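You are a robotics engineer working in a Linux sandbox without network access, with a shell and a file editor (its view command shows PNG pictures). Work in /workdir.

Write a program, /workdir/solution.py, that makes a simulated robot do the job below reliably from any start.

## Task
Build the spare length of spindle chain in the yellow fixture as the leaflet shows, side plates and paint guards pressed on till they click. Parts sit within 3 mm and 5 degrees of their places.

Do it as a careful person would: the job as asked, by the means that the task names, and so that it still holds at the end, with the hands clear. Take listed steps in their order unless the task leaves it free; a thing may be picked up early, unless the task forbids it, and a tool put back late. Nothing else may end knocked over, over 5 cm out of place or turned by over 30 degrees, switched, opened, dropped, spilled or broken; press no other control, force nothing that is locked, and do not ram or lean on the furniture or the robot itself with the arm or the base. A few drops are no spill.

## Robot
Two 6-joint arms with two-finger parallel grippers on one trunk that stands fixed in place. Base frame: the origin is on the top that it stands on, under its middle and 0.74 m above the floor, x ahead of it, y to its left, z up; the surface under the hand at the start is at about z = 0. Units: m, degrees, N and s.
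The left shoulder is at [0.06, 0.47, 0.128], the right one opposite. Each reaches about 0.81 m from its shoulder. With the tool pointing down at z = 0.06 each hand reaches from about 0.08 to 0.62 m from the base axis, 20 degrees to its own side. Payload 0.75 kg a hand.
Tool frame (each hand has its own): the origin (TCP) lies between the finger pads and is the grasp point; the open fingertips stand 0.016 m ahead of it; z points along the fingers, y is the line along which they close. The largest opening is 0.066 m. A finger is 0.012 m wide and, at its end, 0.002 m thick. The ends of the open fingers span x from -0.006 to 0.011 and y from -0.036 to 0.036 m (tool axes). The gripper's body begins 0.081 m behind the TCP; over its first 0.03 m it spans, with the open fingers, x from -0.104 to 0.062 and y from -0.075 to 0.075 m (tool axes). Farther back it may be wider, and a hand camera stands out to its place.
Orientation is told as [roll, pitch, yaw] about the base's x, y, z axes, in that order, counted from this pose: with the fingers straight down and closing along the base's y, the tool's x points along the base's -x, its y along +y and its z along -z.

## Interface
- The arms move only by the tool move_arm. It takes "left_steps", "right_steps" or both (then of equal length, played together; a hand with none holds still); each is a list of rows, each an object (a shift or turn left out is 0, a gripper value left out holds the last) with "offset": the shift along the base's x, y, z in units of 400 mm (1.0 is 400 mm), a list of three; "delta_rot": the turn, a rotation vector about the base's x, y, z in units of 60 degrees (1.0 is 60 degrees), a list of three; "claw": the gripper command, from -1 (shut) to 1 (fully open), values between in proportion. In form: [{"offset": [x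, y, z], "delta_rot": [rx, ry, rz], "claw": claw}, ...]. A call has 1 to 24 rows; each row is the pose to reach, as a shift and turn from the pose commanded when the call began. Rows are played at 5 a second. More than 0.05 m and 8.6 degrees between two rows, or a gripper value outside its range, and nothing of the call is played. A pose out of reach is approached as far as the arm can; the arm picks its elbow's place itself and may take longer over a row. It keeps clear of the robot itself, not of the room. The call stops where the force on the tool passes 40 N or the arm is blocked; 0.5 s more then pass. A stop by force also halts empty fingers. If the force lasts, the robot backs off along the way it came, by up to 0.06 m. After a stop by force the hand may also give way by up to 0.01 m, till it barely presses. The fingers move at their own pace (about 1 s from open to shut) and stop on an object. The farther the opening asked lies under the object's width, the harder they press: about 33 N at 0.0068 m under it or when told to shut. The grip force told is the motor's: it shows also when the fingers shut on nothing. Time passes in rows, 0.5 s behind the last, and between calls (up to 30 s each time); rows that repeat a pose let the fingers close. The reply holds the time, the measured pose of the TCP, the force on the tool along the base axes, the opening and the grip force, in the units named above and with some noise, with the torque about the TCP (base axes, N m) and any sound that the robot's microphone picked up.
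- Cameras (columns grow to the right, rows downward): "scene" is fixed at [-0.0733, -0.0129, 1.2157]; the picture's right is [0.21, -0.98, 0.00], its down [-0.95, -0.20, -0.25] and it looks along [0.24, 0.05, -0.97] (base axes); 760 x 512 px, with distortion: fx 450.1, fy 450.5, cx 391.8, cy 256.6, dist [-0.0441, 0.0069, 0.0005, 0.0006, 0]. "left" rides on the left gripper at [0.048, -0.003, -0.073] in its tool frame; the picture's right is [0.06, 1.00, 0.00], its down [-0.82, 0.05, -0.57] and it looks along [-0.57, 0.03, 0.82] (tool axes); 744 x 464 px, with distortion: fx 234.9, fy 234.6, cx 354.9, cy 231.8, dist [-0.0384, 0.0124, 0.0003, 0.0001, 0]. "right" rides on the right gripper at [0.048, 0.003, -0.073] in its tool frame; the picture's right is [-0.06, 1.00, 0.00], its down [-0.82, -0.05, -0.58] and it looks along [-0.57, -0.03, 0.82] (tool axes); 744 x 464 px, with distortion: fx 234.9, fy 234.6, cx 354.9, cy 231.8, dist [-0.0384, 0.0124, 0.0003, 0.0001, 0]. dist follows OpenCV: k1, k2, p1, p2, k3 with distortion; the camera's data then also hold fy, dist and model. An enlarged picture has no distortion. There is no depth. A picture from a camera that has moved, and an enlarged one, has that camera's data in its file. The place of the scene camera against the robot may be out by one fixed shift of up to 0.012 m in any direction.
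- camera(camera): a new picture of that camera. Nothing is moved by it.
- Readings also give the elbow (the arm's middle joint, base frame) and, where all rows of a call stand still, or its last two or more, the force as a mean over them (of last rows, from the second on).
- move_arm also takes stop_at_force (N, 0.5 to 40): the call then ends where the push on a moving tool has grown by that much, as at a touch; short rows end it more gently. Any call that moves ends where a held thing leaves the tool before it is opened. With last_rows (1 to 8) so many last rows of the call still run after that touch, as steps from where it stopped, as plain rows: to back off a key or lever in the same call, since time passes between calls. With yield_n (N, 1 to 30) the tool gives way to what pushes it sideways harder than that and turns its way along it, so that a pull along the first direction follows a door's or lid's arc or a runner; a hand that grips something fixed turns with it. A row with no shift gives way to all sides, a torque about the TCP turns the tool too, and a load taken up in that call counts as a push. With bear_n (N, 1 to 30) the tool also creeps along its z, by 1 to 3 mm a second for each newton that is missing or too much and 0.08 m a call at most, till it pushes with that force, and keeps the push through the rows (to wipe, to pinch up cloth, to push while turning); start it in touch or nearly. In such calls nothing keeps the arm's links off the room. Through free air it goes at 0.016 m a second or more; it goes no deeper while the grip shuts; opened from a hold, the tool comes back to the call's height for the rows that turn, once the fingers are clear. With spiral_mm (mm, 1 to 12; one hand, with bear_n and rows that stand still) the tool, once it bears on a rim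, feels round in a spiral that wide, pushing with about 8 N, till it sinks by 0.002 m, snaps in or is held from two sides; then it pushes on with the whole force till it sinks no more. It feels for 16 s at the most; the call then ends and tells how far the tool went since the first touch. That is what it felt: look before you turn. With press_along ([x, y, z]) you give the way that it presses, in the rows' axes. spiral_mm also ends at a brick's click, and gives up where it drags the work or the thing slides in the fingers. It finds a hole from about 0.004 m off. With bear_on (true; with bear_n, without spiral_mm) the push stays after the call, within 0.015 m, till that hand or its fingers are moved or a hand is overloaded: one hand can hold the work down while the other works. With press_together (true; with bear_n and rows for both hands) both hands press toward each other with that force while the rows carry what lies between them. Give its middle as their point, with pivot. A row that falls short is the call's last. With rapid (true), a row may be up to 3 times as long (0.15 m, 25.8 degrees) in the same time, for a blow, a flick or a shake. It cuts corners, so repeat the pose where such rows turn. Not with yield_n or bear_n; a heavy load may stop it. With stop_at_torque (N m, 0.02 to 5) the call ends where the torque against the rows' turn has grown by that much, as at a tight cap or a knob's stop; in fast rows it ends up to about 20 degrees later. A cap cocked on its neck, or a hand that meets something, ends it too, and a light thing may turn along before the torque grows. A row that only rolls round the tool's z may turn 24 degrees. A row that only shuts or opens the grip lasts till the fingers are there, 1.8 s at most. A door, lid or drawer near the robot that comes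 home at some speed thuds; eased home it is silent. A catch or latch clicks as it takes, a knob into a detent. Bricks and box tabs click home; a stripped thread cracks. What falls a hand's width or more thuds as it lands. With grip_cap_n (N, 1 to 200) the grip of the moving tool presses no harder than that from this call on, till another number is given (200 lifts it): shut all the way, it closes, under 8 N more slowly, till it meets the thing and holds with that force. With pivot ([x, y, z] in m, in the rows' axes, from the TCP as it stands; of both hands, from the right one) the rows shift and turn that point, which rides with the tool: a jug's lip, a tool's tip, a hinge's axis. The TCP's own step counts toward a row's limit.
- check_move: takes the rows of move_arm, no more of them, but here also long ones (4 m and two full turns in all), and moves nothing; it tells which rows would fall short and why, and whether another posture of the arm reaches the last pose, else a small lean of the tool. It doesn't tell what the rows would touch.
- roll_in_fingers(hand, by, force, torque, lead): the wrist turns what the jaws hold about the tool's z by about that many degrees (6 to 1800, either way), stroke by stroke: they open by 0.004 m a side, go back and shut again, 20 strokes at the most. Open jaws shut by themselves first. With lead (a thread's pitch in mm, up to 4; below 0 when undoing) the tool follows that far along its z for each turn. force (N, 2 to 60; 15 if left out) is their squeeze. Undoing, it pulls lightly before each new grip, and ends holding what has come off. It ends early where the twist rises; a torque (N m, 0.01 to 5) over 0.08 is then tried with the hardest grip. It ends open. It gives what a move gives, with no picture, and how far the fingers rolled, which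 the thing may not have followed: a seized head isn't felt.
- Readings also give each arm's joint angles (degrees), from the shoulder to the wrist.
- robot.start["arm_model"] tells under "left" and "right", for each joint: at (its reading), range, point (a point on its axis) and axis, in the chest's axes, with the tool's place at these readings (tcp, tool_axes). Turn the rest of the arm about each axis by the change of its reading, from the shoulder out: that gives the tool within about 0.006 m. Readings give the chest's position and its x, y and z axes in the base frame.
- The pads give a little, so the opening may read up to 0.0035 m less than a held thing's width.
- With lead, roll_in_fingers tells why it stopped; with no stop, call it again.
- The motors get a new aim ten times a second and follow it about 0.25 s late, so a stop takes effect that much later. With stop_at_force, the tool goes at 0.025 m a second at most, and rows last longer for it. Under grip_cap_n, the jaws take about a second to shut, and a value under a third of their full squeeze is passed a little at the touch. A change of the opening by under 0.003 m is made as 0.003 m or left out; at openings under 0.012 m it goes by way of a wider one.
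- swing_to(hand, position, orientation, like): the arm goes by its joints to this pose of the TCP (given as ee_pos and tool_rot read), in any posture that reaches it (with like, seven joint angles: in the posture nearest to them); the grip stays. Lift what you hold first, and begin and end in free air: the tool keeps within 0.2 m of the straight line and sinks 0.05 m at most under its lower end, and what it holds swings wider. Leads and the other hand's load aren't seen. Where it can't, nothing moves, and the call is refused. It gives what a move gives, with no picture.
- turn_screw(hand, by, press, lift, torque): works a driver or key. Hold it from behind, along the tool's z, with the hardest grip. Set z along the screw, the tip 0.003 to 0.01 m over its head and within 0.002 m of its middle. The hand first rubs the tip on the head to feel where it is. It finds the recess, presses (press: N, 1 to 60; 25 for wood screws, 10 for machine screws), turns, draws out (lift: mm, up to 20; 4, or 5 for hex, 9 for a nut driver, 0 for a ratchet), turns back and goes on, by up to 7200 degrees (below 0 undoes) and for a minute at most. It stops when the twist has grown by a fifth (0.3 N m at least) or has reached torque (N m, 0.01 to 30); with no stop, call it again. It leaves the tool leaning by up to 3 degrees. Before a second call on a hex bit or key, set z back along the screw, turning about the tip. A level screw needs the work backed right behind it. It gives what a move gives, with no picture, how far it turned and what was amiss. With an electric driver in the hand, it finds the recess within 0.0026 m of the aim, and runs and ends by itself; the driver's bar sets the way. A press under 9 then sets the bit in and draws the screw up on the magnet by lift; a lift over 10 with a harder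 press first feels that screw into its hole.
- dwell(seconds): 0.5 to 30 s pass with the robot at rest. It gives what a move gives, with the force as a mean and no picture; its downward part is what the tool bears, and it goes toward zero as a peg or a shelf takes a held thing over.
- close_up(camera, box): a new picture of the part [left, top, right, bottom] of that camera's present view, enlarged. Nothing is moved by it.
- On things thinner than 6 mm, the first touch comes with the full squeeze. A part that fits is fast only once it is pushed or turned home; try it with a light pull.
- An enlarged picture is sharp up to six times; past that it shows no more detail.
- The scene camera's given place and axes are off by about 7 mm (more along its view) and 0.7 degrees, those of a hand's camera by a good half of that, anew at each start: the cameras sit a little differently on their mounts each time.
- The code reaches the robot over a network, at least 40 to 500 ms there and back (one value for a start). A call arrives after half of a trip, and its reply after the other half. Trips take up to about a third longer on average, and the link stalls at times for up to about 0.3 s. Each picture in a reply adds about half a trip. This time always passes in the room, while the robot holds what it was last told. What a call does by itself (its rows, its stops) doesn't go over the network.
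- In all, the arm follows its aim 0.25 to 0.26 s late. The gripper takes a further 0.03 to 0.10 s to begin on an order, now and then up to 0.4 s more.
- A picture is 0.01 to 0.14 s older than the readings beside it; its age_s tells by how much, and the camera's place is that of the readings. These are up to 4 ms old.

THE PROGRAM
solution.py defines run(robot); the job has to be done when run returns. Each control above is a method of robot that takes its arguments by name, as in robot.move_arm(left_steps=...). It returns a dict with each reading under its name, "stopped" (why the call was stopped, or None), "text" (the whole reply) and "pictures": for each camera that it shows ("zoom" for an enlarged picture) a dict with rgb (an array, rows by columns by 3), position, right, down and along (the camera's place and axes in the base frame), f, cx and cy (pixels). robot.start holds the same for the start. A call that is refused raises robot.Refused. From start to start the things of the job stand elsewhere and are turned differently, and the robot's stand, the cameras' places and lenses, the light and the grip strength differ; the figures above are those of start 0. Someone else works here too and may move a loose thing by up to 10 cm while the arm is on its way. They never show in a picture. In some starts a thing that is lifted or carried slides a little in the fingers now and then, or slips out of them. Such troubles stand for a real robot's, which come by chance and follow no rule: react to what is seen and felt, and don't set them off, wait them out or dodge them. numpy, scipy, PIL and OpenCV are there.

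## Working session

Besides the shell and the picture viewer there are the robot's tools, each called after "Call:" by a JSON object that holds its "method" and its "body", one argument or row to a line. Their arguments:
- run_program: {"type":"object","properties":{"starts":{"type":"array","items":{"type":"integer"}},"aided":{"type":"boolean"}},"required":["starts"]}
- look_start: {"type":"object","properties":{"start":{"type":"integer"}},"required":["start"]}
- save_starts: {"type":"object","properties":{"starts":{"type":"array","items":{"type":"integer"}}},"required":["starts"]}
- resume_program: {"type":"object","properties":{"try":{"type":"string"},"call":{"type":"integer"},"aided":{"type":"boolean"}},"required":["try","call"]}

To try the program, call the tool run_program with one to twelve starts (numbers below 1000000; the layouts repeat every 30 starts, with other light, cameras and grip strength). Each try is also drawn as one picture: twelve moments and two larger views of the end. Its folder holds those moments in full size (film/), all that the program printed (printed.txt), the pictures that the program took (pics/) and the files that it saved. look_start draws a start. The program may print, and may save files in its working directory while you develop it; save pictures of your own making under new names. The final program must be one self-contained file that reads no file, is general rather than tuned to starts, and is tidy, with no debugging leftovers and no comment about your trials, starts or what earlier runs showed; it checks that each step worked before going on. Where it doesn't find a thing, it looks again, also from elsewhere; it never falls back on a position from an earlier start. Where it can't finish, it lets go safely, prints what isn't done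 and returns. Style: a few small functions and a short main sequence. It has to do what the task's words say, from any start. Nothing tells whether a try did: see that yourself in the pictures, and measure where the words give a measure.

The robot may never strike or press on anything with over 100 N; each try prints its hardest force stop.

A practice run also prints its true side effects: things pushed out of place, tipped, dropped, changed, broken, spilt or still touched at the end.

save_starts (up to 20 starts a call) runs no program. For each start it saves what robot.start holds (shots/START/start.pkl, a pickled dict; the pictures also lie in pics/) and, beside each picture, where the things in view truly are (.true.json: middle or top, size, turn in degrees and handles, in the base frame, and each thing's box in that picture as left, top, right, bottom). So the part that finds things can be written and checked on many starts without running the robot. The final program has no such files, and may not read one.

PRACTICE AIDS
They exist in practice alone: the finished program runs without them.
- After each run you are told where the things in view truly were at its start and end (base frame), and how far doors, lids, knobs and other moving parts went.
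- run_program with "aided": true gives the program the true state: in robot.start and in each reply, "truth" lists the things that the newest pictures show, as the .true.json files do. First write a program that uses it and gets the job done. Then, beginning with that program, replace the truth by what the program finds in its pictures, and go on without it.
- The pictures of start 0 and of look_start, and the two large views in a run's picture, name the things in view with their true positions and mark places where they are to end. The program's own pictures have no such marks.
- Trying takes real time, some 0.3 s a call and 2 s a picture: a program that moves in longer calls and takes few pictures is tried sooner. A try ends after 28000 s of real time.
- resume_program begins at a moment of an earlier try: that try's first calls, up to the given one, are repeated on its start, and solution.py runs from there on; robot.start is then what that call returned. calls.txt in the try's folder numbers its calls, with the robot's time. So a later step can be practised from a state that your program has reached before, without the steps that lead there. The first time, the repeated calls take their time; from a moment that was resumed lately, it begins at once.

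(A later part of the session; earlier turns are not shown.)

```bash
cd /workdir && cat src/a_geo.py src/b_parts.py src/c_see.py
```

```text
"""Builds the spare length of spindle chain in the yellow fixture.

Parts are found by laying models of them on the hand cameras' pictures. The same pictures
show how far each arm's readings are out. Every part is looked at before it is taken,
measured in the fingers before it is set in, and checked when it sits."""
from collections import namedtuple
from copy import copy
from functools import cached_property
from itertools import islice, product

import cv2
import numpy as np
from scipy.ndimage import gaussian_filter1d
from scipy.spatial import ConvexHull
from scipy.spatial.transform import Rotation
from scipy.special import expit

MM, DEG = 0.001, np.pi / 180
X, Y, Z = np.eye(3)
inv, norm = np.linalg.inv, np.linalg.norm


class Trouble(Exception):
    """A step did not work out."""


# ---------------------------------------------------------------- poses and shapes

def pose(place=(0, 0, 0), turn=(0, 0, 0)):
    """4x4 poses from places and rotation vectors, one or many."""
    R = Rotation.from_rotvec(np.reshape(turn, (-1, 3))).as_matrix().reshape(np.shape(turn) + (3,))
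    T = np.zeros(np.broadcast_shapes(R.shape[:-2], np.shape(place)[:-1]) + (4, 4))
    T[..., :3, :3], T[..., :3, 3], T[..., 3, 3] = R, place, 1
    return T


def twist(T):
    """Places and rotation vectors of poses, six numbers each."""
    turn = Rotation.from_matrix(T[..., :3, :3].reshape(-1, 3, 3)).as_rotvec()
    return np.concatenate([T[..., :3, 3], turn.reshape(T.shape[:-2] + (3,))], -1)


def apply(T, points):
    return np.asarray(points) @ T[:3, :3].T + T[:3, 3]


def raised(T, height):
    return pose(np.multiply.outer(height, Z)) @ T


def unit(v):
    return v / (norm(v, axis=-1, keepdims=True) + 1e-12)


def spins(count, whole=360):
    return pose(turn=np.outer(np.arange(count) * whole / count * DEG, Z))


# How a surface differs from its surroundings in log red, green and blue.
DARK, LIGHT, YELLOW, GREY, CHROME = (-.3, -1.8, 1.2), (1.5, -.8, .2), (.6, .4, -1), (0.1, -0.1, 0.1), (0, 0, 0)


class Solid:
    """A convex piece of a thing, given by points in mm; without a tone it only hides what is behind it."""

    def __init__(self, points, tone=None):
        self.points = np.asarray(points, float) * MM
        hull = ConvexHull(self.points)
        self.tone, self.faces = tone, hull.equations
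        self.planes = np.unique(hull.equations.round(7), axis=0)
        face, corner = np.nonzero(hull.neighbors > np.arange(len(hull.simplices))[:, None])
        self.sides = np.c_[face, hull.neighbors[face, corner]]
        self.ends = self.points[np.c_[hull.simplices[face, (corner + 1) % 3], hull.simplices[face, (corner + 2) % 3]]]
        self.middle = self.points.mean(0)
        self.radius = norm(self.points - self.middle, axis=1).max()

    def at(self, T):
        return Solid(apply(T, self.points) / MM, self.tone)

    def edges(self, eye):
        """End points of the edges that form the outline as seen from the eye."""
        return self.ends[(self.faces @ np.r_[eye, 1] > 0)[self.sides].sum(1) == 1]

    def met(self, points, eye, margin=0.0):
        """Where the rays from the eye enter the solid, as shares of the way to the points; infinite if they pass it."""
        share = np.full(len(points), np.inf)
        near = unit(points - eye) @ (self.middle - eye) > np.sqrt(max(0, norm(self.middle - eye) ** 2 - (self.radius + margin) ** 2))
        if near.any():
            rise = (points[near] - eye) @ self.planes[:, :3].T
            t = (margin - self.planes @ np.r_[eye, 1]) / np.where(rise == 0, 1e-12, rise)
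            enter, leave = np.where(rise < 0, t, 0).max(1), np.where(rise >= 0, t, np.inf).min(1)
            share[near] = np.where(enter <= leave, enter, np.inf)
        return share


def rings(profile, at=(0, 0)):
    """Points of a turned piece, from (radius, height) pairs."""
    return [(at[0] + r * np.cos(a), at[1] + r * np.sin(a), z) for r, z in profile for a in np.arange(24) * 15 * DEG]


def lathe(profile, tone, at=(0, 0)):
    return Solid(rings(profile, at), tone)


def disc(radius, height, tone, at=(0, 0)):
    return lathe([(radius, height + 0.04), (radius, height + 0.08)], tone, at)


def block(xs, ys, zs, tone, round_by=0.0):
    corners = np.array([(x, y, z) for x in xs for y in ys for z in zs], float)
    out = np.sign(corners - corners.mean(0))
    ways = unit(np.array([(i, j, k) for i in (0, 1) for j in (0, 1) for k in (0, 1)][1:], float))
    return Solid(np.concatenate([corners + round_by * out * (way - 1) for way in ways]), tone)


def link_plate(low, high, tone):
    def half(s):
        return rings([(8, low), (8, high)], (s * 17.5, 0)) + [(s * 5, y, z) for y in (-5.5, 5.5) for z in (low, high)]
    return [Solid(half(-1), tone), Solid(half(1), tone), block((-5, 5), (-5.5, 5.5), (low, high), tone)]
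from b_kin import *
# ---------------------------------------------------------------- the things of the job


def finger_solids(gap):
    """The fingers as the hand's camera sees them, in the tool's frame."""
    tip = [(x, y, 16) for x in (-3, 7) for y in (0, 1.6)]
    waist = [(-13.7, 2.9, -15), (12.8, 2.9, -15), (-13.7, 12, -15), (12.8, 16, -15)]
    root = [(-25, 4, -70), (-25, 24, -70), (18, 4, -70), (28, 5, -48), (28, 23, -48), (20, 24, -70)]
    return [Solid([(x, s * (gap / 2 / MM + y), z) for x, y, z in points], tone)
            for points, tone in ((tip + waist, DARK), (waist + root, None)) for s in (-1, 1)]


class Hold:
    """A way to hold a part.

    The fingers close on the contact point, which lies depth behind their tips, along the part's y turned
    by closing. tilt turns the tool about that line; a positive one brings the camera down. For a flat
    part the tips sink farther, till they touch what it lies on."""

    def __init__(self, contact, closing, width, depth, tilt, cost, sink=0):
        self.contact, self.width, self.cost, self.sink = np.multiply(contact, MM), width * MM, cost, sink * MM
        self.opening = self.width + 9 * MM
        self.tool = pose(self.contact, np.multiply(closing, DEG)) @ pose(turn=-tilt * DEG * Y) @ DOWN @ pose((-2 * MM, 0, (depth - 16) * MM))


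def grips(contact, closing, width, depth, tilts, cost=0.0, sink=0):
    """Holds with these tilts, of which the first is liked best."""
    return [Hold(contact, closing, width, depth, tilt, cost + ((tilt - tilts[0]) / 30) ** 2, sink) for tilt in tilts]


def presses(contact, closings, tilts):
    """Poses in which the lowest edge of the shut fingertips meets the contact point."""
    return np.array([Hold(contact, closing * Z, 0, 0, tilt, 0).tool @ pose(-4 * MM * np.sign(tilt) * X) for closing in closings for tilt in tilts])


class Kind:
    """A sort of thing.

    boxes stand for it in collision checks: middle, half sizes and rounding in mm. rests are the poses in
    which it can be on the table, the handiest first, and turns the moves that leave it looking the same. holds serve to set
    it in, spare holds only to move it, and presses are poses of the shut fingers that click it home.
    rise is how far above a hold the fingers are clear of it."""

    def __init__(self, name, tone, solids, boxes, rests=(np.eye(4),), turns=spins(2), holds=(), spare=(), presses=None):
        self.name, self.tone, self.solids, self.boxes = name, tone, solids, np.array(boxes) * MM
        self.rests, self.turns, self.holds, self.spare, self.presses = rests, turns, list(holds), list(spare), presses
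        self.shades = {DARK: (1, 0, 0), YELLOW: (0, 0, 1)}.get(tone, (0, 1, name in ('tray', 'leaflet')))
        self.points = np.concatenate([solid.points for solid in solids])
        self.middle = (self.points.min(0) + self.points.max(0)) / 2
        self.rise = 0.08 if self.points[:, 2].max() > 0.1 else 0.045


def lying(height, lean=0.0):
    """The rest of a part on its side, its foot's middle at the height and its top lower by the lean."""
    return pose(height * MM * Z, (90 + lean) * DEG * X)


def pin(u, top):
    return lathe([(3.5, 3.1), (3.5, top - 2.5), (2.25, top)], CHROME, (u, 0))


ENDS = (-17.5, 17.5)
PLATE_BOX = (0, 0, 1.5, 24, 6.5, 0, 1.5)
TILTS = (0, 10, -10, 20, -20, 30, -30, 40, -40, 50, -50, 60, -60)
SPINDLE_TILTS, STEEP_TILTS = (20, 10, 0, 30), np.array([50, 60, 40, 70, 80, 90])

PIN_LINK = Kind(
    'pin link', DARK, link_plate(0, 3, DARK) + [pin(u, 46) for u in ENDS],
    [PLATE_BOX] + [(u, 0, 23, 0, 0, 19.5, 3.5) for u in ENDS], (np.eye(4), lying(8, 6)),
    holds=grips((0, 0, 16), 90 * Z, 42, 5, TILTS),
    spare=[hold for a in (0, 45, -45) for hold in grips((17.5, 0, 30), a * Z, 7, 6, TILTS, 1)]
    + [hold for tilts in ((57, 62, 52), (-48, -44)) for hold in grips((0, 0, 30), 90 * Z, 42, 0, tilts, 1, 4)]
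    + [hold for u, width in ((0, 42), (17.5, 7)) for side in (96, -96)
       for hold in grips((u, 0, 22), 90 * Z, width, 2, np.add(TILTS[:7], side), 1 + u / 20, 4)])
ROLLER_LINK = Kind(
    'roller link', DARK, link_plate(0, 3, DARK) + link_plate(15, 18, DARK) + [block((-14, 14), (-5, 5), (3, 15), DARK)]
    + [lathe([(7.9, 3), (7.9, 15)], DARK, (u, 0)) for u in ENDS] + [disc(4.7, 18, CHROME, (u, 0)) for u in ENDS],
    [(0, 0, 9, 22, 4.5, 5.5, 3.5)], (np.eye(4), lying(8)), np.r_[spins(2), spins(2) @ pose(18 * MM * Z, np.pi * X)],
    holds=grips((0, 0, 16.5), 0 * Z, 11, 8, TILTS[:5]) + grips((0, 0, 12), 90 * Z, 51, 6, TILTS, 0.3),
    spare=[hold for a in (0, 22, -22) for hold in grips((17.5, 0, 12), a * Z, 16, 6, TILTS, 1)]
    + [hold for tilts in ((50, 54, 46), (90, 80, 70)) for hold in grips((0, 0, 11), 90 * Z, 51, 3, tilts, 1, 2)]
    + [hold for u in (0, 17.5) for hold in grips((u, 0, 9), 90 * X, 18, 2, TILTS[:7], 1 + u / 20, 2)])
SIDE_PLATE = Kind(
    'side plate', YELLOW, link_plate(0, 3, YELLOW) + [disc(3.8, 3, GREY, (u, 0)) for u in ENDS], [PLATE_BOX], (np.eye(4), lying(8, -20)),
    holds=grips((0, 0, 1.5), 0 * Z, 11, 7, TILTS[:9]) + grips((0, 0, 1.5), 90 * Z, 51, 4, TILTS[:9], 1.5)
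    + grips((0, 0, 1.5), 0 * Z, 11, -1, TILTS[:5], 2, 5) + grips((0, 0, 1.5), 90 * Z, 51, -1, TILTS[:5], 2.5, 5),
    spare=grips((0, 0, 1.5), 0 * Z, 11, -1, TILTS[5:9], 3, 5) + [Hold((17.5, 0, 1.5), a * Z, 16, -1, 0, 3, 5) for a in (0, 22, -22)]
    + [hold for z in (1.5, 4.5) for side in (70, -70) for hold in grips((0, 0, z), 90 * Z, 51, 1, np.add(TILTS[:5], side), 1 + z / 5, 2)],
    presses=presses((0, 0, 3), range(0, 180, 15), TILTS[:5]))
BLACK_SPINDLE = Kind(
    'black spindle', DARK, [lathe(profile, DARK) for profile in ([(7, 0), (7, 22)], [(5.5, 22), (5.5, 117)], [(4, 117), (4, 131.3), (3, 133)])],
    [(0, 0, 11, 0, 0, 5, 7), (0, 0, 66, 0, 0, 62, 5.5)], (np.eye(4), lying(7, 0.9)), spins(24),
    holds=grips((0, 0, 92), 0 * Z, 11, 8, SPINDLE_TILTS) + grips((0, 0, 107), 0 * Z, 11, 8, SPINDLE_TILTS, 0.7)
    + grips((0, 0, 72), 0 * Z, 11, 8, (40,), 2),
    spare=[hold for side in (1, -1) for hold in grips((0, 0, 72), 0 * Z, 11, 3, side * STEEP_TILTS, 1, 3)])
SILVER_SPINDLE = Kind(
    'silver spindle', CHROME,
    [lathe([(r, a), (r, b)], CHROME) for r, a, b in ((7, 0, 22), (5.5, 22, 33), (9.5, 33, 53), (5.5, 53, 125), (3.5, 125, 157))],
    [(0, 0, 11, 0, 0, 5, 7), (0, 0, 43, 0, 0, 3, 9.7), (0, 0, 78, 0, 0, 75, 5.5)], (np.eye(4), lying(12.3, 3.1)), spins(24),
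    holds=grips((0, 0, 100), 0 * Z, 11, 8, SPINDLE_TILTS) + grips((0, 0, 115), 0 * Z, 11, 8, SPINDLE_TILTS, 0.7)
    + grips((0, 0, 72), 0 * Z, 11, 8, (40,), 2),
    spare=[hold for side in (1, -1) for hold in grips((0, 0, 72), 0 * Z, 11, 3, side * STEEP_TILTS, 1, 3)])
GUARD = Kind(
    'paint guard', LIGHT, [lathe([(9.3, 0), (10, 0.7), (10, 22), (7, 25)], LIGHT), lathe([(7, 25), (6, 41), (5, 42)], LIGHT)],
    [(0, 0, 11, 0, 0, 3, 10.3), (0, 0, 32, 0, 0, 4, 7)], (lying(10), np.eye(4)), spins(24),
    holds=grips((0, 0, 14), 0 * Z, 20, 7, (50, 45, 55, 40, 60, 30, 70)) + grips((0, 0, 14), 0 * Z, 20, 7, (-45, -40, -50, -35), 1),
    spare=[hold for z, width, cost in ((13, 20, 0), (4, 20, 0.6), (33, 13, 0.9)) for side in (90, -90)
           for hold in grips((0, 0, z), 0 * Z, width, 5, np.add(TILTS, side), cost)]
    + [Hold((x, 0, 21), side * X, 42, 3, 0, 1 + abs(x) / 4) for x in (0, 4, -4) for side in (90, -90)],
    presses=presses((0, 0, 42), [0], TILTS[:7]))
SPINDLES = (BLACK_SPINDLE, SILVER_SPINDLE)

# A step of the leaflet, in mm: the places along the fixture, the height of the part's foot there, how far
# it slides down, how closely it must be aimed, how high it may stay when let go, and by how many degrees it may lean.
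Step = namedtuple('Step', 'kind places height entry aim proud lean')
BLACK_PLACES = (-17.5, 17.5, -87.5, 87.5)
LEAFLET_STEPS = [Step(PIN_LINK, (0, -70, 70), 12, 6, 0.45, 1.6, 2.2), Step(ROLLER_LINK, (-35, 35, -105, 105), 15, 43, 0.7, 4, 7),
                 Step(SIDE_PLATE, (0, -70, 70), 33, 25, 0.7, 5, 5), Step(SILVER_SPINDLE, (-52.5, 52.5), 36, 22, 0.8, 5, 5),
                 Step(BLACK_SPINDLE, BLACK_PLACES, 36, 22, 0.8, 5, 5), Step(GUARD, BLACK_PLACES, 154, 15, 1.0, 6, 7)]
NEEDED = {step.kind: len(step.places) for step in LEAFLET_STEPS}

FIXTURE = Kind(
    'fixture', YELLOW, [block((-149.3, 149.3), (-29.9, 29.9), (0, 12), YELLOW, 2)]
    + [block((-132.5, 132.5), (s * 8.4, s * 12.9), (10, 18), YELLOW, 1.2) for s in (-1, 1)]
    + [block((s * a, s * b), (-8.25, 8.25), (14.95, 15), GREY) for s in (-1, 1) for a, b in ((25.8, 44.2), (95.8, 132.5))]
    + [disc(4.55, 14, GREY, (u, v)) for u in (-139.4, 139.4) for v in (-20.9, 20.9)] + [pin(u, 36.2) for u in (-122.5, 122.5)],
    [(0, 0, 6, 148, 28.5, 4.5, 1.5), (0, 0, 15, 131, 12, 1.5, 1.5)] + [(u, 0, 25, 0, 0, 8, 3.5) for u in (-122.5, 122.5)])
RACK_PEGS, TRAY_ROWS = np.arange(-125, 126, 50), (-46, 0, 46)
RACK = Kind('rack', LIGHT, [block((-149, 149), (-24.6, 24.6), (0, 10), LIGHT, 1.5)],
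            [(0, 0, 5, 148, 24, 4, 1)] + [(u, 0, 20, 0, 0, 10, 3.5) for u in RACK_PEGS])
TRAY = Kind('tray', LIGHT, [block((-34, 34), (-62, 62), (0, 10), LIGHT, 1.5)]
            + [lathe([(6, 10), (6, 20)], None, (u, v)) for u in ENDS for v in TRAY_ROWS],
            [(0, 0, 5, 33, 61, 4, 1)] + [(u, v, 15, 0, 0, 4, 6) for u in ENDS for v in TRAY_ROWS])
LEAFLET = Kind('leaflet', LIGHT, [Solid([(x + d, y, z) for x, z in ((0, 3), (149, 260)) for y in (-210, 210) for d in (0, 2)], LIGHT)],
               [(50 + 0.577 * z, 0, z / 2 + 8, 50, 212, z / 2 + 8, 1) for z in range(0, 250, 20)], turns=spins(1))
STANDS = (RACK, TRAY, LEAFLET)
from b_parts import *
# ---------------------------------------------------------------- seeing

CELL = 2 * MM
TABLE = np.stack(np.meshgrid(np.arange(-0.06, 0.72, CELL), np.arange(-0.38, 0.6, CELL), [0.0], indexing='ij'), -1)[:, :, 0]


class View:
    """A picture from a hand's camera."""

    def __init__(self, picture, hand, close=False):
        self.hand, self.fingers, self.close = hand, finger_solids(hand.gap), close
        self.joints = joints_for(hand.shoulder, camera_pose(picture) @ inv(hand.told_mount))
        self.f = np.array([picture['f'], picture.get('fy', picture['f'])])
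        self.centre = np.array([picture['cx'], picture['cy']])
        self.dist = np.asarray(picture.get('dist', np.zeros(5)), float)
        self.size = np.array(picture['rgb'].shape[1::-1])
        self.colour = cv2.GaussianBlur(picture['rgb'].astype(np.float32), (0, 0), 0.7) + 12

    def camera(self):
        return self.hand.camera(self.joints)

    def tone(self, solid):
        """A solid's tone; close to the hand, which shades them, light things may look like anything."""
        return CHROME if solid.tone is None or self.close and solid.tone is LIGHT else solid.tone

    def project(self, points):
        """Pixels of points given in the camera's frame."""
        xy = points[..., :2] / np.maximum(points[..., 2:], 1e-3)
        r2 = np.minimum((xy ** 2).sum(-1, keepdims=True), 4)
        k1, k2, p1, p2, _ = self.dist
        skew = 2 * xy * (xy @ [p2, p1])[..., None] + r2 * [p2, p1]
        return (xy * (1 + k1 * r2 + k2 * r2 ** 2) + skew) * self.f + self.centre

    def shows(self, points):
        """Which points of the camera's frame lie in the picture and clear of the fingers."""
        pixels, mount = self.project(points), self.hand.mount()
        seen = ((pixels >= 2) & (pixels < self.size - 3)).all(-1) & (points[:, 2] > 0.02)
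        for solid in self.fingers:
            seen[seen] = solid.met(apply(mount, points[seen]), mount[:3, 3], 0.7 * MM) > 1
        return seen

    @cached_property
    def likeness(self):
        """Maps of how dark, white and yellow the picture is against the table's colour."""
        spots = apply(inv(self.camera()), TABLE[::5, ::5].reshape(-1, 3))
        d = np.log(self.colour / np.median(sample(self.colour, self.project(spots[self.shows(spots)])[None])[0], axis=0))
        yellow = expit((d @ np.float32(YELLOW) - 0.5) / 0.1)
        dark = expit(np.maximum((d[..., 2] - d[..., 1] - 0.1) / 0.015, (-d.mean(2) - 0.8) / 0.1)) * (1 - yellow)
        white = expit((d[..., 0] - d[..., 1] - 0.05) / 0.012) * (1 - dark - yellow)
        return np.dstack([dark, white, yellow])

    def without(self, things):
        """The same view, with what these things account for taken out of its likeness maps."""
        view, masks, eye = copy(self), np.zeros((3, *self.size[::-1]), np.uint8), inv(self.camera())
        for thing, (mask, tone) in product(things, zip(masks, (DARK, LIGHT, YELLOW))):
            for solid in thing.kind.solids:
                points = apply(eye @ thing.pose, solid.points)
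                if solid.tone is tone and points[:, 2].min() > 0.02:
                    cv2.fillConvexPoly(mask, cv2.convexHull(self.project(points).astype(np.int32)), 1)
        view.likeness = self.likeness * (1 - cv2.dilate(np.dstack(masks), np.ones((7, 7), np.uint8)))
        return view


def sample(image, pixels):
    return cv2.remap(image, pixels.astype(np.float32), None, cv2.INTER_LINEAR, borderMode=cv2.BORDER_REPLICATE)


def camera_pose(picture):
    axes = np.c_[picture['right'], picture['down'], picture['along']]
    return pose(picture['position'], Rotation.from_matrix(axes).as_rotvec())


def outline(view, solids, T, cover=(), spacing=6):
    """Visible edge points of solids at T in the camera's frame: points, pixels, normals and tones.

    Edges between like colours are left out. cover lists what else may hide the solids, as pairs of
    solids and their pose in the camera's frame."""
    eye, found = inv(T)[:3, 3], []
    for solid in solids:
        if solid.tone is not None:
            ends = solid.edges(eye)
            lengths = norm(np.diff(view.project(apply(T, ends)), axis=1)[:, 0], axis=1).clip(1e-6, 1500)
            total = np.r_[0, np.cumsum(lengths)]
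            s = np.arange(spacing / 2, total[-1], spacing)
            k = np.searchsorted(total, s) - 1
            way = ends[k, 1] - ends[k, 0]
            points = ends[k, 0] + way * ((s - total[k]) / lengths[k])[:, None]
            out = np.cross(way, points - eye)
            out *= np.sign(((points - solid.middle) * out).sum(1))[:, None]
            found.append(np.c_[points, unit(way), unit(out), np.tile(view.tone(solid), (len(k), 1))])
    E = np.concatenate(found)
    E = E[view.shows(apply(T, E[:, :3]))]
    beside, nearest, behind = apply(T, E[:, :3] + 0.1 * MM * E[:, 6:9]), np.full(len(E), np.inf), np.zeros((len(E), 3))
    for others, place in [(solids, T), *cover]:
        points, origin = apply(inv(place), beside), inv(place)[:3, 3]
        for solid in others:
            share = solid.met(points, origin)
            behind[share < nearest], nearest = view.tone(solid), np.minimum(share, nearest)
    seen = (nearest > 0.997) & ((E[:, 9:] != behind).any(1) | (nearest > 1.02) & ~behind.any(1))
    E, behind = E[seen], behind[seen]
    pixels, ahead, beyond = (view.project(apply(T, E[:, :3] + d * 1e-4)) for d in (0, E[:, 3:6], E[:, 6:9]))
    normals = unit(ahead - pixels) @ [[0, 1], [-1, 0]]
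    normals *= np.sign((normals * (beyond - pixels)).sum(1))[:, None]
    return E[:, :3], pixels, normals, (E[:, 9:] - behind) * E[:, 9:].any(1)[:, None]


def edge_strength(view, pixels, normals, tones, reach):
    """How much each place along the normals looks like the expected edge, from 0 to 1."""
    s = np.arange(-reach, reach + 1)
    line = pixels[:, None] + s[:, None] * normals[:, None]
    across = (normals @ [[0, 1], [-1, 0]])[:, None]
    colour = sum(sample(view.colour, line + k * across) for k in (-2, 0, 2))
    step = -2.5 * gaussian_filter1d(colour, 1.0, axis=1, order=1) / gaussian_filter1d(colour, 12.0, axis=1, truncate=2)
    contrast = np.where(tones.any(1)[:, None], (step * tones[:, None]).sum(2), 0.6 * norm(step, axis=2))
    contrast = np.maximum(contrast - 0.01, 0)
    around = np.maximum(cv2.dilate(contrast, np.ones((1, 7), np.uint8)), 1e-6)
    return s, (contrast / around) ** 4 * around / (around + 0.08)


def fit(views, solids, T, spread, reach, cover=(), frame=np.eye(4)):
    """Moves solids from the pose T till their edges lie on those in the pictures.

    spread is the expected error of T along and about the axes of frame, a pose on the solids.
    reach holds the distances within which edges are sought, pass by pass. Returns the pose,
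    the share of edge points that were met and the weight of the evidence (6 x 6)."""
    def moved(x):
        return T @ frame @ pose(x[..., :3], x[..., 3:]) @ inv(frame)

    x, prior, eyes = np.zeros(6), np.diag(1 / np.square(spread)), [inv(view.camera()) for view in views]
    for distance in reach:
        lines = []
        for view, eye in zip(views, eyes):
            points, pixels, normals, tones = outline(view, solids, eye @ moved(x), [(s, eye @ at) for s, at in cover])
            if len(points) > 5:
                nudged = view.project(np.array([apply(eye @ M, points) for M in moved(x + 1e-6 * np.eye(6))]))
                scale = view.f[0] / np.median(apply(eye @ moved(x), points)[:, 2])
                lines.append((((nudged - pixels) * normals).sum(2).T * 1e6,
                              *edge_strength(view, pixels, normals, tones, max(4, int(distance * scale)))))
        if not lines:
            return T, 0.0, 0 * prior
        dx = np.zeros(6)
        for shrink in np.repeat(0.6 * 0.7 ** np.arange(5), 3):
            A, b, met = prior.copy(), -prior @ x, []
            for J, s, strength in lines:
                width = max(1.0, shrink * s[-1])
                w = strength * np.exp(-0.5 * ((s - (J @ dx)[:, None]) / width) ** 2)
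                mass = w.sum(1)
                trust = mass / (mass + 0.3) / (6 * width ** 2)
                A += J.T @ (J * trust[:, None])
                b += J.T @ (trust * (w @ s) / (mass + 1e-9))
                met.append(w.max(1))
            dx = np.linalg.solve(A, b)
        x = x + dx
    return moved(x), np.concatenate(met).mean(), A - prior


def best_fit(views, solids, guesses, spread, reach, cover=(), frame=np.eye(4)):
    """The best of the fits from several guesses; the first one wins a near tie."""
    fits = [fit(views, solids, T, spread, reach, cover, frame) for T in guesses]
    return fits[np.argmax([score + 0.04 * (k == 0) for k, (_, score, _) in enumerate(fits)])]


def nearby(T, distance):
    """A pose, and the same shifted to six sides."""
    return [T] + [pose(distance * turn[:3, 0]) @ T for turn in spins(6)]


def fit_askew(views, kind, T, cover):
    """The pose of a part near T that may lean any way, and the share of its edge points that were met."""
    for angle in (14 * DEG, 9 * DEG):
        guesses = [T @ pose(kind.middle, angle * way) @ pose(-kind.middle) for way in (0 * X, X, -X, Y, -Y)]
        T, score, _ = best_fit(views, kind.solids, guesses, [6 * MM] * 3 + [0.1] * 3, np.array([9, 5, 2, 1]) * MM, cover, pose(kind.middle))
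    return T, score


def top_view(views, height):
    """The likeness maps of all views laid on a level plane; where none sees it, they are undecided."""
    layers = []
    for view in views:
        camera = view.camera()
        points = apply(inv(camera), TABLE + height * Z)
        seen = norm(points, axis=2) < 1.9 * camera[2, 3]
        seen[seen] = view.shows(points[seen])
        layers.append(np.where(seen[..., None], sample(view.likeness, view.project(points)), np.float32(2)))
    layers = np.sort(layers, axis=0)
    count = (layers < 2).sum(0, keepdims=True)
    middle = sum(np.take_along_axis(layers, k, 0)[0] for k in (np.maximum(count - 1, 0) // 2, count // 2)) / 2
    return np.where(count[0], middle, np.float32(0.3))


def template(kind, T):
    """The footprint of a thing at T as two filters: its inside, and a ring around it."""
    half = int(norm(apply(T, kind.points)[:, :2], axis=1).max() / CELL) + 6
    inside = np.zeros((2 * half + 1,) * 2, np.uint8)
    for solid in kind.solids:
        if solid.tone is kind.tone:
            corners = np.round((apply(T, solid.points)[:, 1::-1] / CELL + half) * 16).astype(np.int32)
            cv2.fillConvexPoly(inside, cv2.convexHull(corners), 1, shift=4)
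    away = cv2.distanceTransform(1 - inside, cv2.DIST_L2, 3)
    ring = (away > 1) & (away < 5)
    if kind is LEAFLET:
        ahead = (np.moveaxis(np.indices(inside.shape), 0, -1) - half) @ T[:2, 0] * CELL
        inside, ring = inside * (ahead < 0.02), ring & (ahead < 0.02)
    return [(mask / mask.sum()).astype(np.float32) for mask in (inside, ring)]


def matches(top, kind, rest, allowed, count):
    """The poses whose footprints match the top view best, within the allowed cells."""
    like = top @ np.float32(kind.shades)
    rest = pose(-(apply(rest, kind.middle) * (1, 1, 0) * (kind is not LEAFLET))) @ rest
    size = norm(kind.points, axis=1).max()
    turns = spins(int(np.clip(size / 1.2 / MM, 24, 120))) @ rest
    around = 1 - (like + top.sum(2)) / 2
    scores = np.array([cv2.filter2D(like, -1, inside) + cv2.filter2D(around, -1, ring) - 1
                       for inside, ring in (template(kind, T) for T in turns)])
    best, found = scores.max(0) * allowed, []
    while len(found) < count and best.max() > 0.25:
        at = np.unravel_index(best.argmax(), best.shape)
        found.append(pose(TABLE[at]) @ turns[scores[:, at[0], at[1]].argmax()])
        best[norm(TABLE - TABLE[at], axis=2) < 0.028] = 0
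    return found


def agreement(views, kind, T, cover=()):
    """How well the pictures show the thing's colour inside its outline and not outside, up to 1."""
    steps = []
    for view in views:
        eye = inv(view.camera())
        _, pixels, normals, tones = outline(view, kind.solids, eye @ T, [(s, eye @ at) for s, at in cover], 3)
        own = tones @ kind.tone > 0.5
        if own.any():
            inner, outer = sample(view.likeness, pixels[own] + np.array([-2, 2])[:, None, None] * normals[own]) @ kind.shades
            steps.append(inner - outer)
    return np.concatenate(steps).mean() if steps else 0.0


def level_frame(kind, T):
    """The frame on a thing at T that has its middle and the base's axes."""
    return inv(T) @ pose(apply(T, kind.middle))
```

```bash
cd /workdir && cat src/b_kin.py src/d_hand.py src/e_plan.py
```

```text
from a_geo import *
# ---------------------------------------------------------------- the arm's build

UPPER, FORE, HAND, CRANK = 0.3059, 0.3, 0.2, 11.31 * DEG
OFFSETS = [(0, 0, 0), (0, 0, 0), (0.06, 0, 0.3), (0.2, 0, 0), (0.1, 0, 0), (0, 0, 0)]
AXES = np.array([Z, Y, Y, X, Y, X])
FLANGE = pose(HAND * X, 90 * DEG * Y)
DOWN = pose(turn=180 * DEG * Y)
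MASSES = [(1, (0.02, 0, 0.2), 0.8), (2, (0.1, 0, 0), 0.32), (3, (0.05, 0, 0), 0.41), (4, (0.045, 0, 0.01), 0.12), (5, (0.11, 0, 0.015), 0.6)]
# How far each joint sags per newton metre, and how far friction holds it back, unloaded and per newton metre.
SAG = np.array([0, 0.175, 0.16, 0.55, 0.17, 0]) * DEG
FRICTION, GEARING = np.array([(0.26, 0.3, 0.44, 0.11, 0.15, 0.32), (0, 0.06, 0, 0, 0, 0)]) * DEG
# The torque with which each joint pulls toward its aim, per radian.
STIFFNESS = np.array([43, 265, 227, 10.4, 37.1, 10.4])


def chain(shoulder, q):
    """Poses of the six links and of the tool, for one set of joint angles or many."""
    links = [pose(shoulder)]
    for j in range(6):
        links.append(links[-1] @ pose(OFFSETS[j], q[..., j, None] * AXES[j]))
    return links[1:] + [links[-1] @ FLANGE]


def joints_for(shoulder, T):
    """Joint angles for tool poses, with the elbow up and the wrist bent down; an all but straight arm where out of reach."""
    x, y, h = np.moveaxis(T[..., :3, 3] - HAND * T[..., :3, 2] - shoulder, -1, 0)
    waist, far = np.arctan2(y, x), np.sqrt(x * x + y * y + h * h).clip(0.05, UPPER + FORE - 1 * MM)
    lift = np.arctan2(np.hypot(x, y), h) - np.arccos((UPPER ** 2 + far ** 2 - FORE ** 2) / (2 * UPPER * far)) - CRANK
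    bend = np.pi / 2 + CRANK - np.arccos((UPPER ** 2 + FORE ** 2 - far ** 2) / (2 * UPPER * FORE))
    W = pose(turn=-(lift + bend)[..., None] * Y) @ pose(turn=-waist[..., None] * Z) @ T @ inv(FLANGE)
    return np.stack([waist, lift, bend, np.arctan2(W[..., 1, 0], -W[..., 2, 0]), np.arccos(W[..., 0, 0].clip(-1, 1)),
                     np.arctan2(W[..., 0, 1], W[..., 0, 2])], -1)


def loads(q):
    """The torque of the arm's own weight on each joint."""
    links, torque = chain(np.zeros(3), q), np.zeros(q.shape)
    for k, middle, mass in MASSES:
        for j in range(1, k + 1):
            lever = (links[k] @ [*middle, 1] - links[j][..., 3])[..., :3]
            torque[..., j] += (np.cross(lever, -9.81 * mass * Z) * (links[j][..., :3, :3] @ AXES[j])).sum(-1)
    return torque


def bend(q, push):
    """How far past q the joints must aim for the fingertips to push down with this force."""
    links = chain(np.zeros(3), q)
    tips = links[-1] @ [0, 0, 16 * MM, 1]
    torque = [(np.cross((tips - link[..., 3])[..., :3], -Z) * (link[..., :3, :3] @ axis)).sum(-1) for link, axis in zip(links, AXES)]
    return np.stack(torque, -1) * np.reshape(push, (-1, 1)) / STIFFNESS
from c_see import *
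# ---------------------------------------------------------------- moving an arm

OPEN = 0.066
# Expected errors of an arm: joint zeros, give per newton metre, the camera's place and turn on its mount.
ARM_SPREAD = np.r_[np.array([1.5, 1.5, 1.5, 4, 4, 4]) * DEG, np.array([1e-3, .15, .2, 1, 1, 1e-3]) * DEG, [0.1 * MM] * 3, [0.4 * DEG] * 3]


class Hand:
    """One arm. Poses and joint angles are true ones unless they are called read or aimed."""

    def __init__(self, robot, side):
        self.robot, self.side = robot, side
        self.shoulder = np.array([0.06, 0.47 if side == 'left' else -0.47, 0.128])
        self.errors, self.shift, self.lag = np.zeros(18), np.zeros(3), np.zeros(6)
        self.held, self.in_hand, self.aim, self.clicked = None, None, None, False
        self.note(robot.start)
        self.told_mount = inv(chain(self.shoulder, self.read)[-1]) @ camera_pose(robot.start['pictures'][side])
        self.wide = View(robot.start['pictures'][side], self)

    def note(self, reply):
        turn = Rotation.from_euler('xyz', reply[self.side + '_tool_rot'], degrees=True).as_rotvec()
        self.read = joints_for(self.shoulder, pose(reply[self.side + '_ee_pos'], turn) @ DOWN)
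        self.gap, self.reply = reply[self.side + '_finger_gap'], reply
        self.clicked |= any(sound in str(reply.get('heard')) for sound in ('snap', 'click'))

    def true(self, read, errors=None):
        errors = self.errors if errors is None else errors
        return read + errors[..., :6] + errors[..., 6:12] * loads(read)

    def mount(self, errors=None):
        """The camera in the tool's frame; its errors turn it about the fingertips, which it is set by."""
        errors = self.errors if errors is None else errors
        tips = pose(16 * MM * Z)
        return tips @ pose(self.shift + errors[..., 12:15], errors[..., 15:]) @ inv(tips) @ self.told_mount

    def camera(self, read, errors=None):
        return chain(self.shoulder, self.true(read, errors))[-1] @ self.mount(errors)

    def tool(self):
        return chain(self.shoulder, self.true(self.read))[-1]

    def joints(self):
        return self.true(self.read)

    def play(self, path, gap=None, **options):
        """Follows rows of joint angles, aiming past sag and friction."""
        reads, ways = path + path - self.true(path), [np.zeros(6)]
        reads += path - self.true(reads)
        for step in np.diff(reads, axis=0, prepend=[self.read]):
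            ways.append((ways[-1] + step / (0.05 * DEG)).clip(-1, 1))
        self.follow(reads - SAG * loads(reads) + (FRICTION + GEARING * abs(loads(reads))) * ways[1:] - self.lag, gap, **options)

    def follow(self, aims, gap=None, **options):
        """Sends rows of aimed joint angles. A stop is trouble unless one was asked for."""
        while len(aims):
            if self.aim is None:
                self.sync()
            batch, aims = np.split(spaced(self.shoulder, np.r_[[self.aim], aims]), [24])
            base = chain(self.shoulder, self.aim)[-1]
            self.send([{'offset': list((T[:3, 3] - base[:3, 3]) / 0.4), 'delta_rot': list(twist(T @ inv(base))[3:] / (60 * DEG)), **claw(gap)}
                       for T in chain(self.shoulder, batch)[-1]], batch[-1], **options)
            if self.reply['stopped']:
                if options:
                    return
                raise Trouble(f"the {self.side} arm stopped: {self.reply['stopped']}")

    def send(self, rows, aim, **options):
        """Plays rows that end at the aim; if they stop or fall short, it is no longer known."""
        self.note(self.robot.move_arm(**{self.side + '_steps': rows}, **options))
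        self.aim = None if self.reply['stopped'] or 'out of reach' in self.reply['text'] else aim

    def feel_in(self):
        """Bears down lightly and feels round for the way in."""
        self.send([{}] * 3, None, bear_n=5, press_along=[0, 0, -1], spiral_mm=2.5)

    def force(self):  #DEV
        return np.array(self.reply[self.side + '_ft_force'])  #DEV

    def sync(self):
        """Makes sure of the pose that rows count from, by naming it outright."""
        aim = self.read - SAG * loads(self.read)
        T = chain(self.shoulder, aim)[-1]
        turn = Rotation.from_matrix((T @ inv(DOWN))[:3, :3]).as_euler('xyz', degrees=True)
        self.note(self.robot.swing_to(hand=self.side, position=list(T[:3, 3]), orientation=list(turn)))
        self.aim = aim

    def line(self, goal, pace=0.02, **options):
        """Moves the tool straight to the goal, by about pace a row at most."""
        start = self.tool()
        step = twist(inv(start) @ goal)
        share = eased(max(norm(step[:3]) / pace, norm(step[3:]) / (5 * DEG)))[:, None]
        self.play(joints_for(self.shoulder, start @ pose(share * step[:3], share * step[3:])), **options)

    def lift(self, height, pace=0.012, **options):
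        self.line(raised(self.tool(), height), pace, **options)

    def part(self):
        """The pose of what the fingers hold."""
        return self.tool() @ self.in_hand

    def miss(self, goal, point):
        """How far a point of the tool's frame is from where the goal puts it."""
        return apply(self.tool(), point) - apply(goal, point)

    def settle(self, goal, point=np.zeros(3), within=1 * MM):
        """Comes down on the goal, the same way each time, till a point of the tool's frame is near enough."""
        q = joints_for(self.shoulder, goal)
        back = joints_for(self.shoulder, raised(goal, 8 * MM)) - q
        back = np.copysign(np.maximum(abs(back), 0.35 * DEG), back)
        for k in range(10):
            self.play(q + np.outer([1, 1, 1, 0.6, 0.3, 0.1, 0, 0, 0], back))
            note('  settle', miss=self.miss(goal, point) * 1000, q=(self.joints() - q) / DEG * 10)  #DEV
            if norm(self.miss(goal, point) * (1, 1, 0.3)) < within * (1 + k / 16):
                break
            self.lag = (self.lag + max(0.3, 0.8 - 0.2 * k) * (self.joints() - q)).clip(-2 * DEG, 2 * DEG)

    def set_gap(self, gap):
        """Opens or shuts the fingers while the arm stands."""
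        self.send([claw(gap)], self.aim)

    def look(self, points=None):
        """A picture, enlarged about the points if some are given."""
        if points is None:
            return View(self.robot.camera(camera=self.side)['pictures'][self.side], self)
        pixels = self.wide.project(apply(inv(self.camera(self.read)), points))
        low, high = pixels.min(0).clip(0, self.wide.size), pixels.max(0).clip(0, self.wide.size)
        half = self.wide.size * np.clip(((high - low) / self.wide.size).max(), 0.2, 0.8) / 2
        middle = np.clip((low + high) / 2, half, self.wide.size - half)
        return View(self.robot.close_up(camera=self.side, box=[*(middle - half), *(middle + half)])['pictures']['zoom'], self, True)


def claw(gap):
    return {} if gap is None else {'claw': float(np.clip(2 * gap / OPEN - 1, -1, 1))}


def eased(rows):
    """Shares of a way for a move of so many full rows, with a soft start and a softer end."""
    for n in range(1, 200):
        speeds = np.minimum(1, np.minimum((np.arange(n) + 1) / 2, ((n - np.arange(n)) / 3.5) ** 1.5))
        if speeds.sum() >= rows:
            break
    return np.cumsum(speeds) / speeds.sum()


def strides(shoulder, path):
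    """The steps along a path of joint angles, in units of the longest row."""
    T = chain(shoulder, path)[-1]
    steps = twist(inv(T[:-1]) @ T[1:])
    return np.maximum(norm(steps[:, :3], axis=1) / 0.048, norm(steps[:, 3:], axis=1) / (8.3 * DEG))


def spaced(shoulder, path):
    """The path after its first row, with rows put in where a step is too long."""
    while (steps := strides(shoulder, path)).max() >= 1:
        path = np.concatenate([path[:1]] + [np.linspace(a, b, int(n) + 2)[1:] for a, b, n in zip(path, path[1:], steps)])
    return path[1:]
from d_hand import *
# ---------------------------------------------------------------- keeping clear

LOWEST = np.array([-170, -60, -58, -110, 12, -172]) * DEG
HIGHEST = np.array([170, 68, 75, 110, 120, 172]) * DEG
RANDOM = np.random.default_rng(0)


def patch(a, b, c, d, across, along):
    """Balls (x, y, z, radius) that fill the patch between the rows a-b and c-d, given in mm."""
    return np.linspace(np.linspace(a, b, across), np.linspace(c, d, across), along).reshape(-1, 4) * MM


def row(a, b, count):
    return np.linspace(a, b, count) * MM


FINGER_BALLS = np.r_[patch((-2, .8, 14.7, 1.3), (6, .8, 14.7, 1.3), (-8, 8, -15, 6), (7, 9.5, -15, 7), 3, 7),
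                     patch((-11, 10, -27, 8), (11, 11, -27, 9), (-17, 13, -60, 12), (19, 13, -52, 13), 3, 3)]
BODY_BALLS = np.r_[patch((-10, -60, -94, 25), (10, -60, -94, 25), (-10, 60, -94, 25), (10, 60, -94, 25), 2, 6),
                   row((52, 0, -79, 18), (30, 0, -95, 16), 2), row((-88, 0, -113, 35), (0, 0, -130, 33), 3)]
WRIST_BALLS = row((0, 0, -165, 32), (0, 0, -200, 34), 2)
FOREARM_BALLS = row((0, 0, 0, 42), (240, 0, 0, 32), 6)
UPPER_BALLS = row((0, 0, 150, 32), (0, 0, 300, 38), 4)

TOP = [(np.eye(4), np.array([(300, 0, -101, 900, 1200, 100, 1)]) * MM)]
# The wall to the left, the feet of the arms and the camera's pole.
ROOM = [(np.eye(4), np.array([(300, 671, 400, 900, 100, 500, 1), (0, 0, 20, 0, 0, 45, 52)]
                             + [(60, y, 0, 0, 0, 80, 75) for y in (-470, 470)]
                             + [(60, y, -60, 0, 0, 0, 125) for y in (-470, 470)]) * MM),
        (pose(0.08 * Z, -17 * DEG * Y), np.array([(0, 0, 250, 0, 0, 250, 38)]) * MM)]
# What may stand on the table before it has been looked at.
UNSEEN = [(np.eye(4), np.array([(300, 0, 0, 400, 900, 100, 1), (550, 0, 0, 200, 900, 175, 1)]) * MM),
          (pose(0.45 * X), LEAFLET.boxes * (1, 1, 1, 1, 5, 1, 1))]


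class Obstacles:
    """Rounded boxes, from pairs of a pose and the boxes in it."""

    def __init__(self, groups):
        backs = np.concatenate([inv(T @ pose(boxes[:, :3])) for T, boxes in groups])
        sizes = np.concatenate([boxes[:, 3:] for _, boxes in groups]).astype(np.float32)
        self.backs, self.half, self.rounding = backs[:, :3].transpose(1, 2, 0).astype(np.float32), sizes[:, :3].T, sizes[:, 3]

    def distance(self, points):
        points = np.concatenate([points, np.ones_like(points[..., :1])], -1).astype(np.float32)
        squares = sum(np.maximum(abs(points @ self.backs[k]) - self.half[k], 0) ** 2 for k in range(3))
        return (np.sqrt(squares) - self.rounding).min(-1)

    def room(self, balls):
        return (self.distance(balls[..., :3]) - balls[..., 3]).min(-1)


def arm_boxes(hand):
    links = chain(hand.shoulder, hand.joints())
    return [(links[k], np.array(boxes) * MM) for k, boxes in
            ((1, [(0, 0, 150, 0, 0, 150, 45)]), (2, [(150, 0, 0, 150, 0, 0, 45)]), (6, [(-20, 0, -90, 60, 45, 80, 35)]))]


def balls_of(kind, T):
    """Balls that fill a thing's boxes at the pose T."""
    balls = []
    for box in kind.boxes:
        radius = max(box[6], 3 * MM)
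        ticks = [np.linspace(c - h, c + h, int(np.ceil(1.3 * h / radius)) + 1) for c, h in zip(box[:3], box[3:6])]
        balls += [(*apply(T, point), radius) for point in np.stack(np.meshgrid(*ticks), -1).reshape(-1, 3)]
    return np.array(balls)


def clearance(hand, obstacles, q, gap, load=np.zeros((0, 4))):
    """The least distance of arm, hand and load from the obstacles and from one another, for each row of q."""
    links, finger = chain(hand.shoulder, q), FINGER_BALLS + (0, gap / 2, 0, 0)
    groups = [(6, BODY_BALLS), (2, FOREARM_BALLS), (1, UPPER_BALLS), (6, np.r_[WRIST_BALLS, finger, finger * (1, -1, 1, 1), load])]
    places = [(links[k][:, None, :3, :3] @ balls[:, :3, None])[..., 0] + links[k][:, None, :3, 3] for k, balls in groups]
    outer = obstacles.distance(np.concatenate(places, 1)) - np.concatenate([balls[:, 3] for _, balls in groups])
    own = norm(places[0][:, :, None] - places[1][:, None], axis=3) - BODY_BALLS[:, 3, None] - FOREARM_BALLS[:, 3]
    return np.minimum(outer.min(1), own.min((1, 2)) + 0.01)


def hidden(hand, obstacles, tool, point):
    """Whether something stands in the camera's line of sight to the point, or close behind it."""
    eye = apply(tool, hand.mount()[:3, 3])
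    line = point + np.outer(np.r_[-0.7:-0.2:0.04, 0.25:1:0.06], point - eye)
    return bool((obstacles.distance(line) < 2 * MM)[line[:, 2] > 0.07].any())


def strain(q):
    """How awkward postures are, a nearly straight arm most of all; infinite outside the range that is used."""
    room = np.minimum(q - LOWEST, HIGHEST - q)
    return np.where((room > 0).all(-1), np.exp(-room.clip(0) / (12 * DEG)) @ (0.6, 0.6, 3, 0.6, 0.6, 0.6), np.inf)


def find_path(hand, obstacles, goal, gap, load):
    """Rows of joint angles on a smooth, clear curve from where the arm is to the goal."""
    start = hand.joints()

    def curve(bend):
        return lambda t: start + np.outer(t, goal - start) + 3 * np.outer(t * (1 - t) ** 2, bend[0]) + 3 * np.outer(t * t * (1 - t), bend[1])

    ends = clearance(hand, obstacles, np.array([start, goal]), gap, load) - 0.002
    for margin, size in product((0.012, 0.008, 0.004), np.linspace(0, 1, 300)):
        bend = [0.9 * size ** 0.6 * (RANDOM.uniform(0.2, 1) * np.array([0, -1, 0, 0, 0.7, 0]) + RANDOM.normal(size=6) * (.3, .1, .4, .5, .4, .8))
                + sign * (goal - start) / 3 * RANDOM.choice([0, 1]) for sign in (-1, 1)]
        path = curve(bend)
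        q = path(np.linspace(0, 1, 20))
        if size and ((q < np.minimum(LOWEST, start) - 2 * DEG) | (q > np.maximum(HIGHEST, start) + 2 * DEG)).any():
            continue
        for count in (12, int(strides(hand.shoulder, q).sum() * 8) + 12):
            t = np.linspace(0, 1, count)
            gone = np.r_[0, np.cumsum(strides(hand.shoulder, path(t)))] * 0.048
            needed = margin * np.minimum(1, np.minimum(ends[0] / margin + 12 * gone, ends[1] / margin + 12 * (gone[-1] - gone)))
            if (clearance(hand, obstacles, path(t), gap, load) < needed).any():
                break
        else:
            return path(np.interp(eased(gone[-1] / 0.044) * gone[-1], gone, t))
    raise Trouble(f'no clear way for the {hand.side} arm')
```

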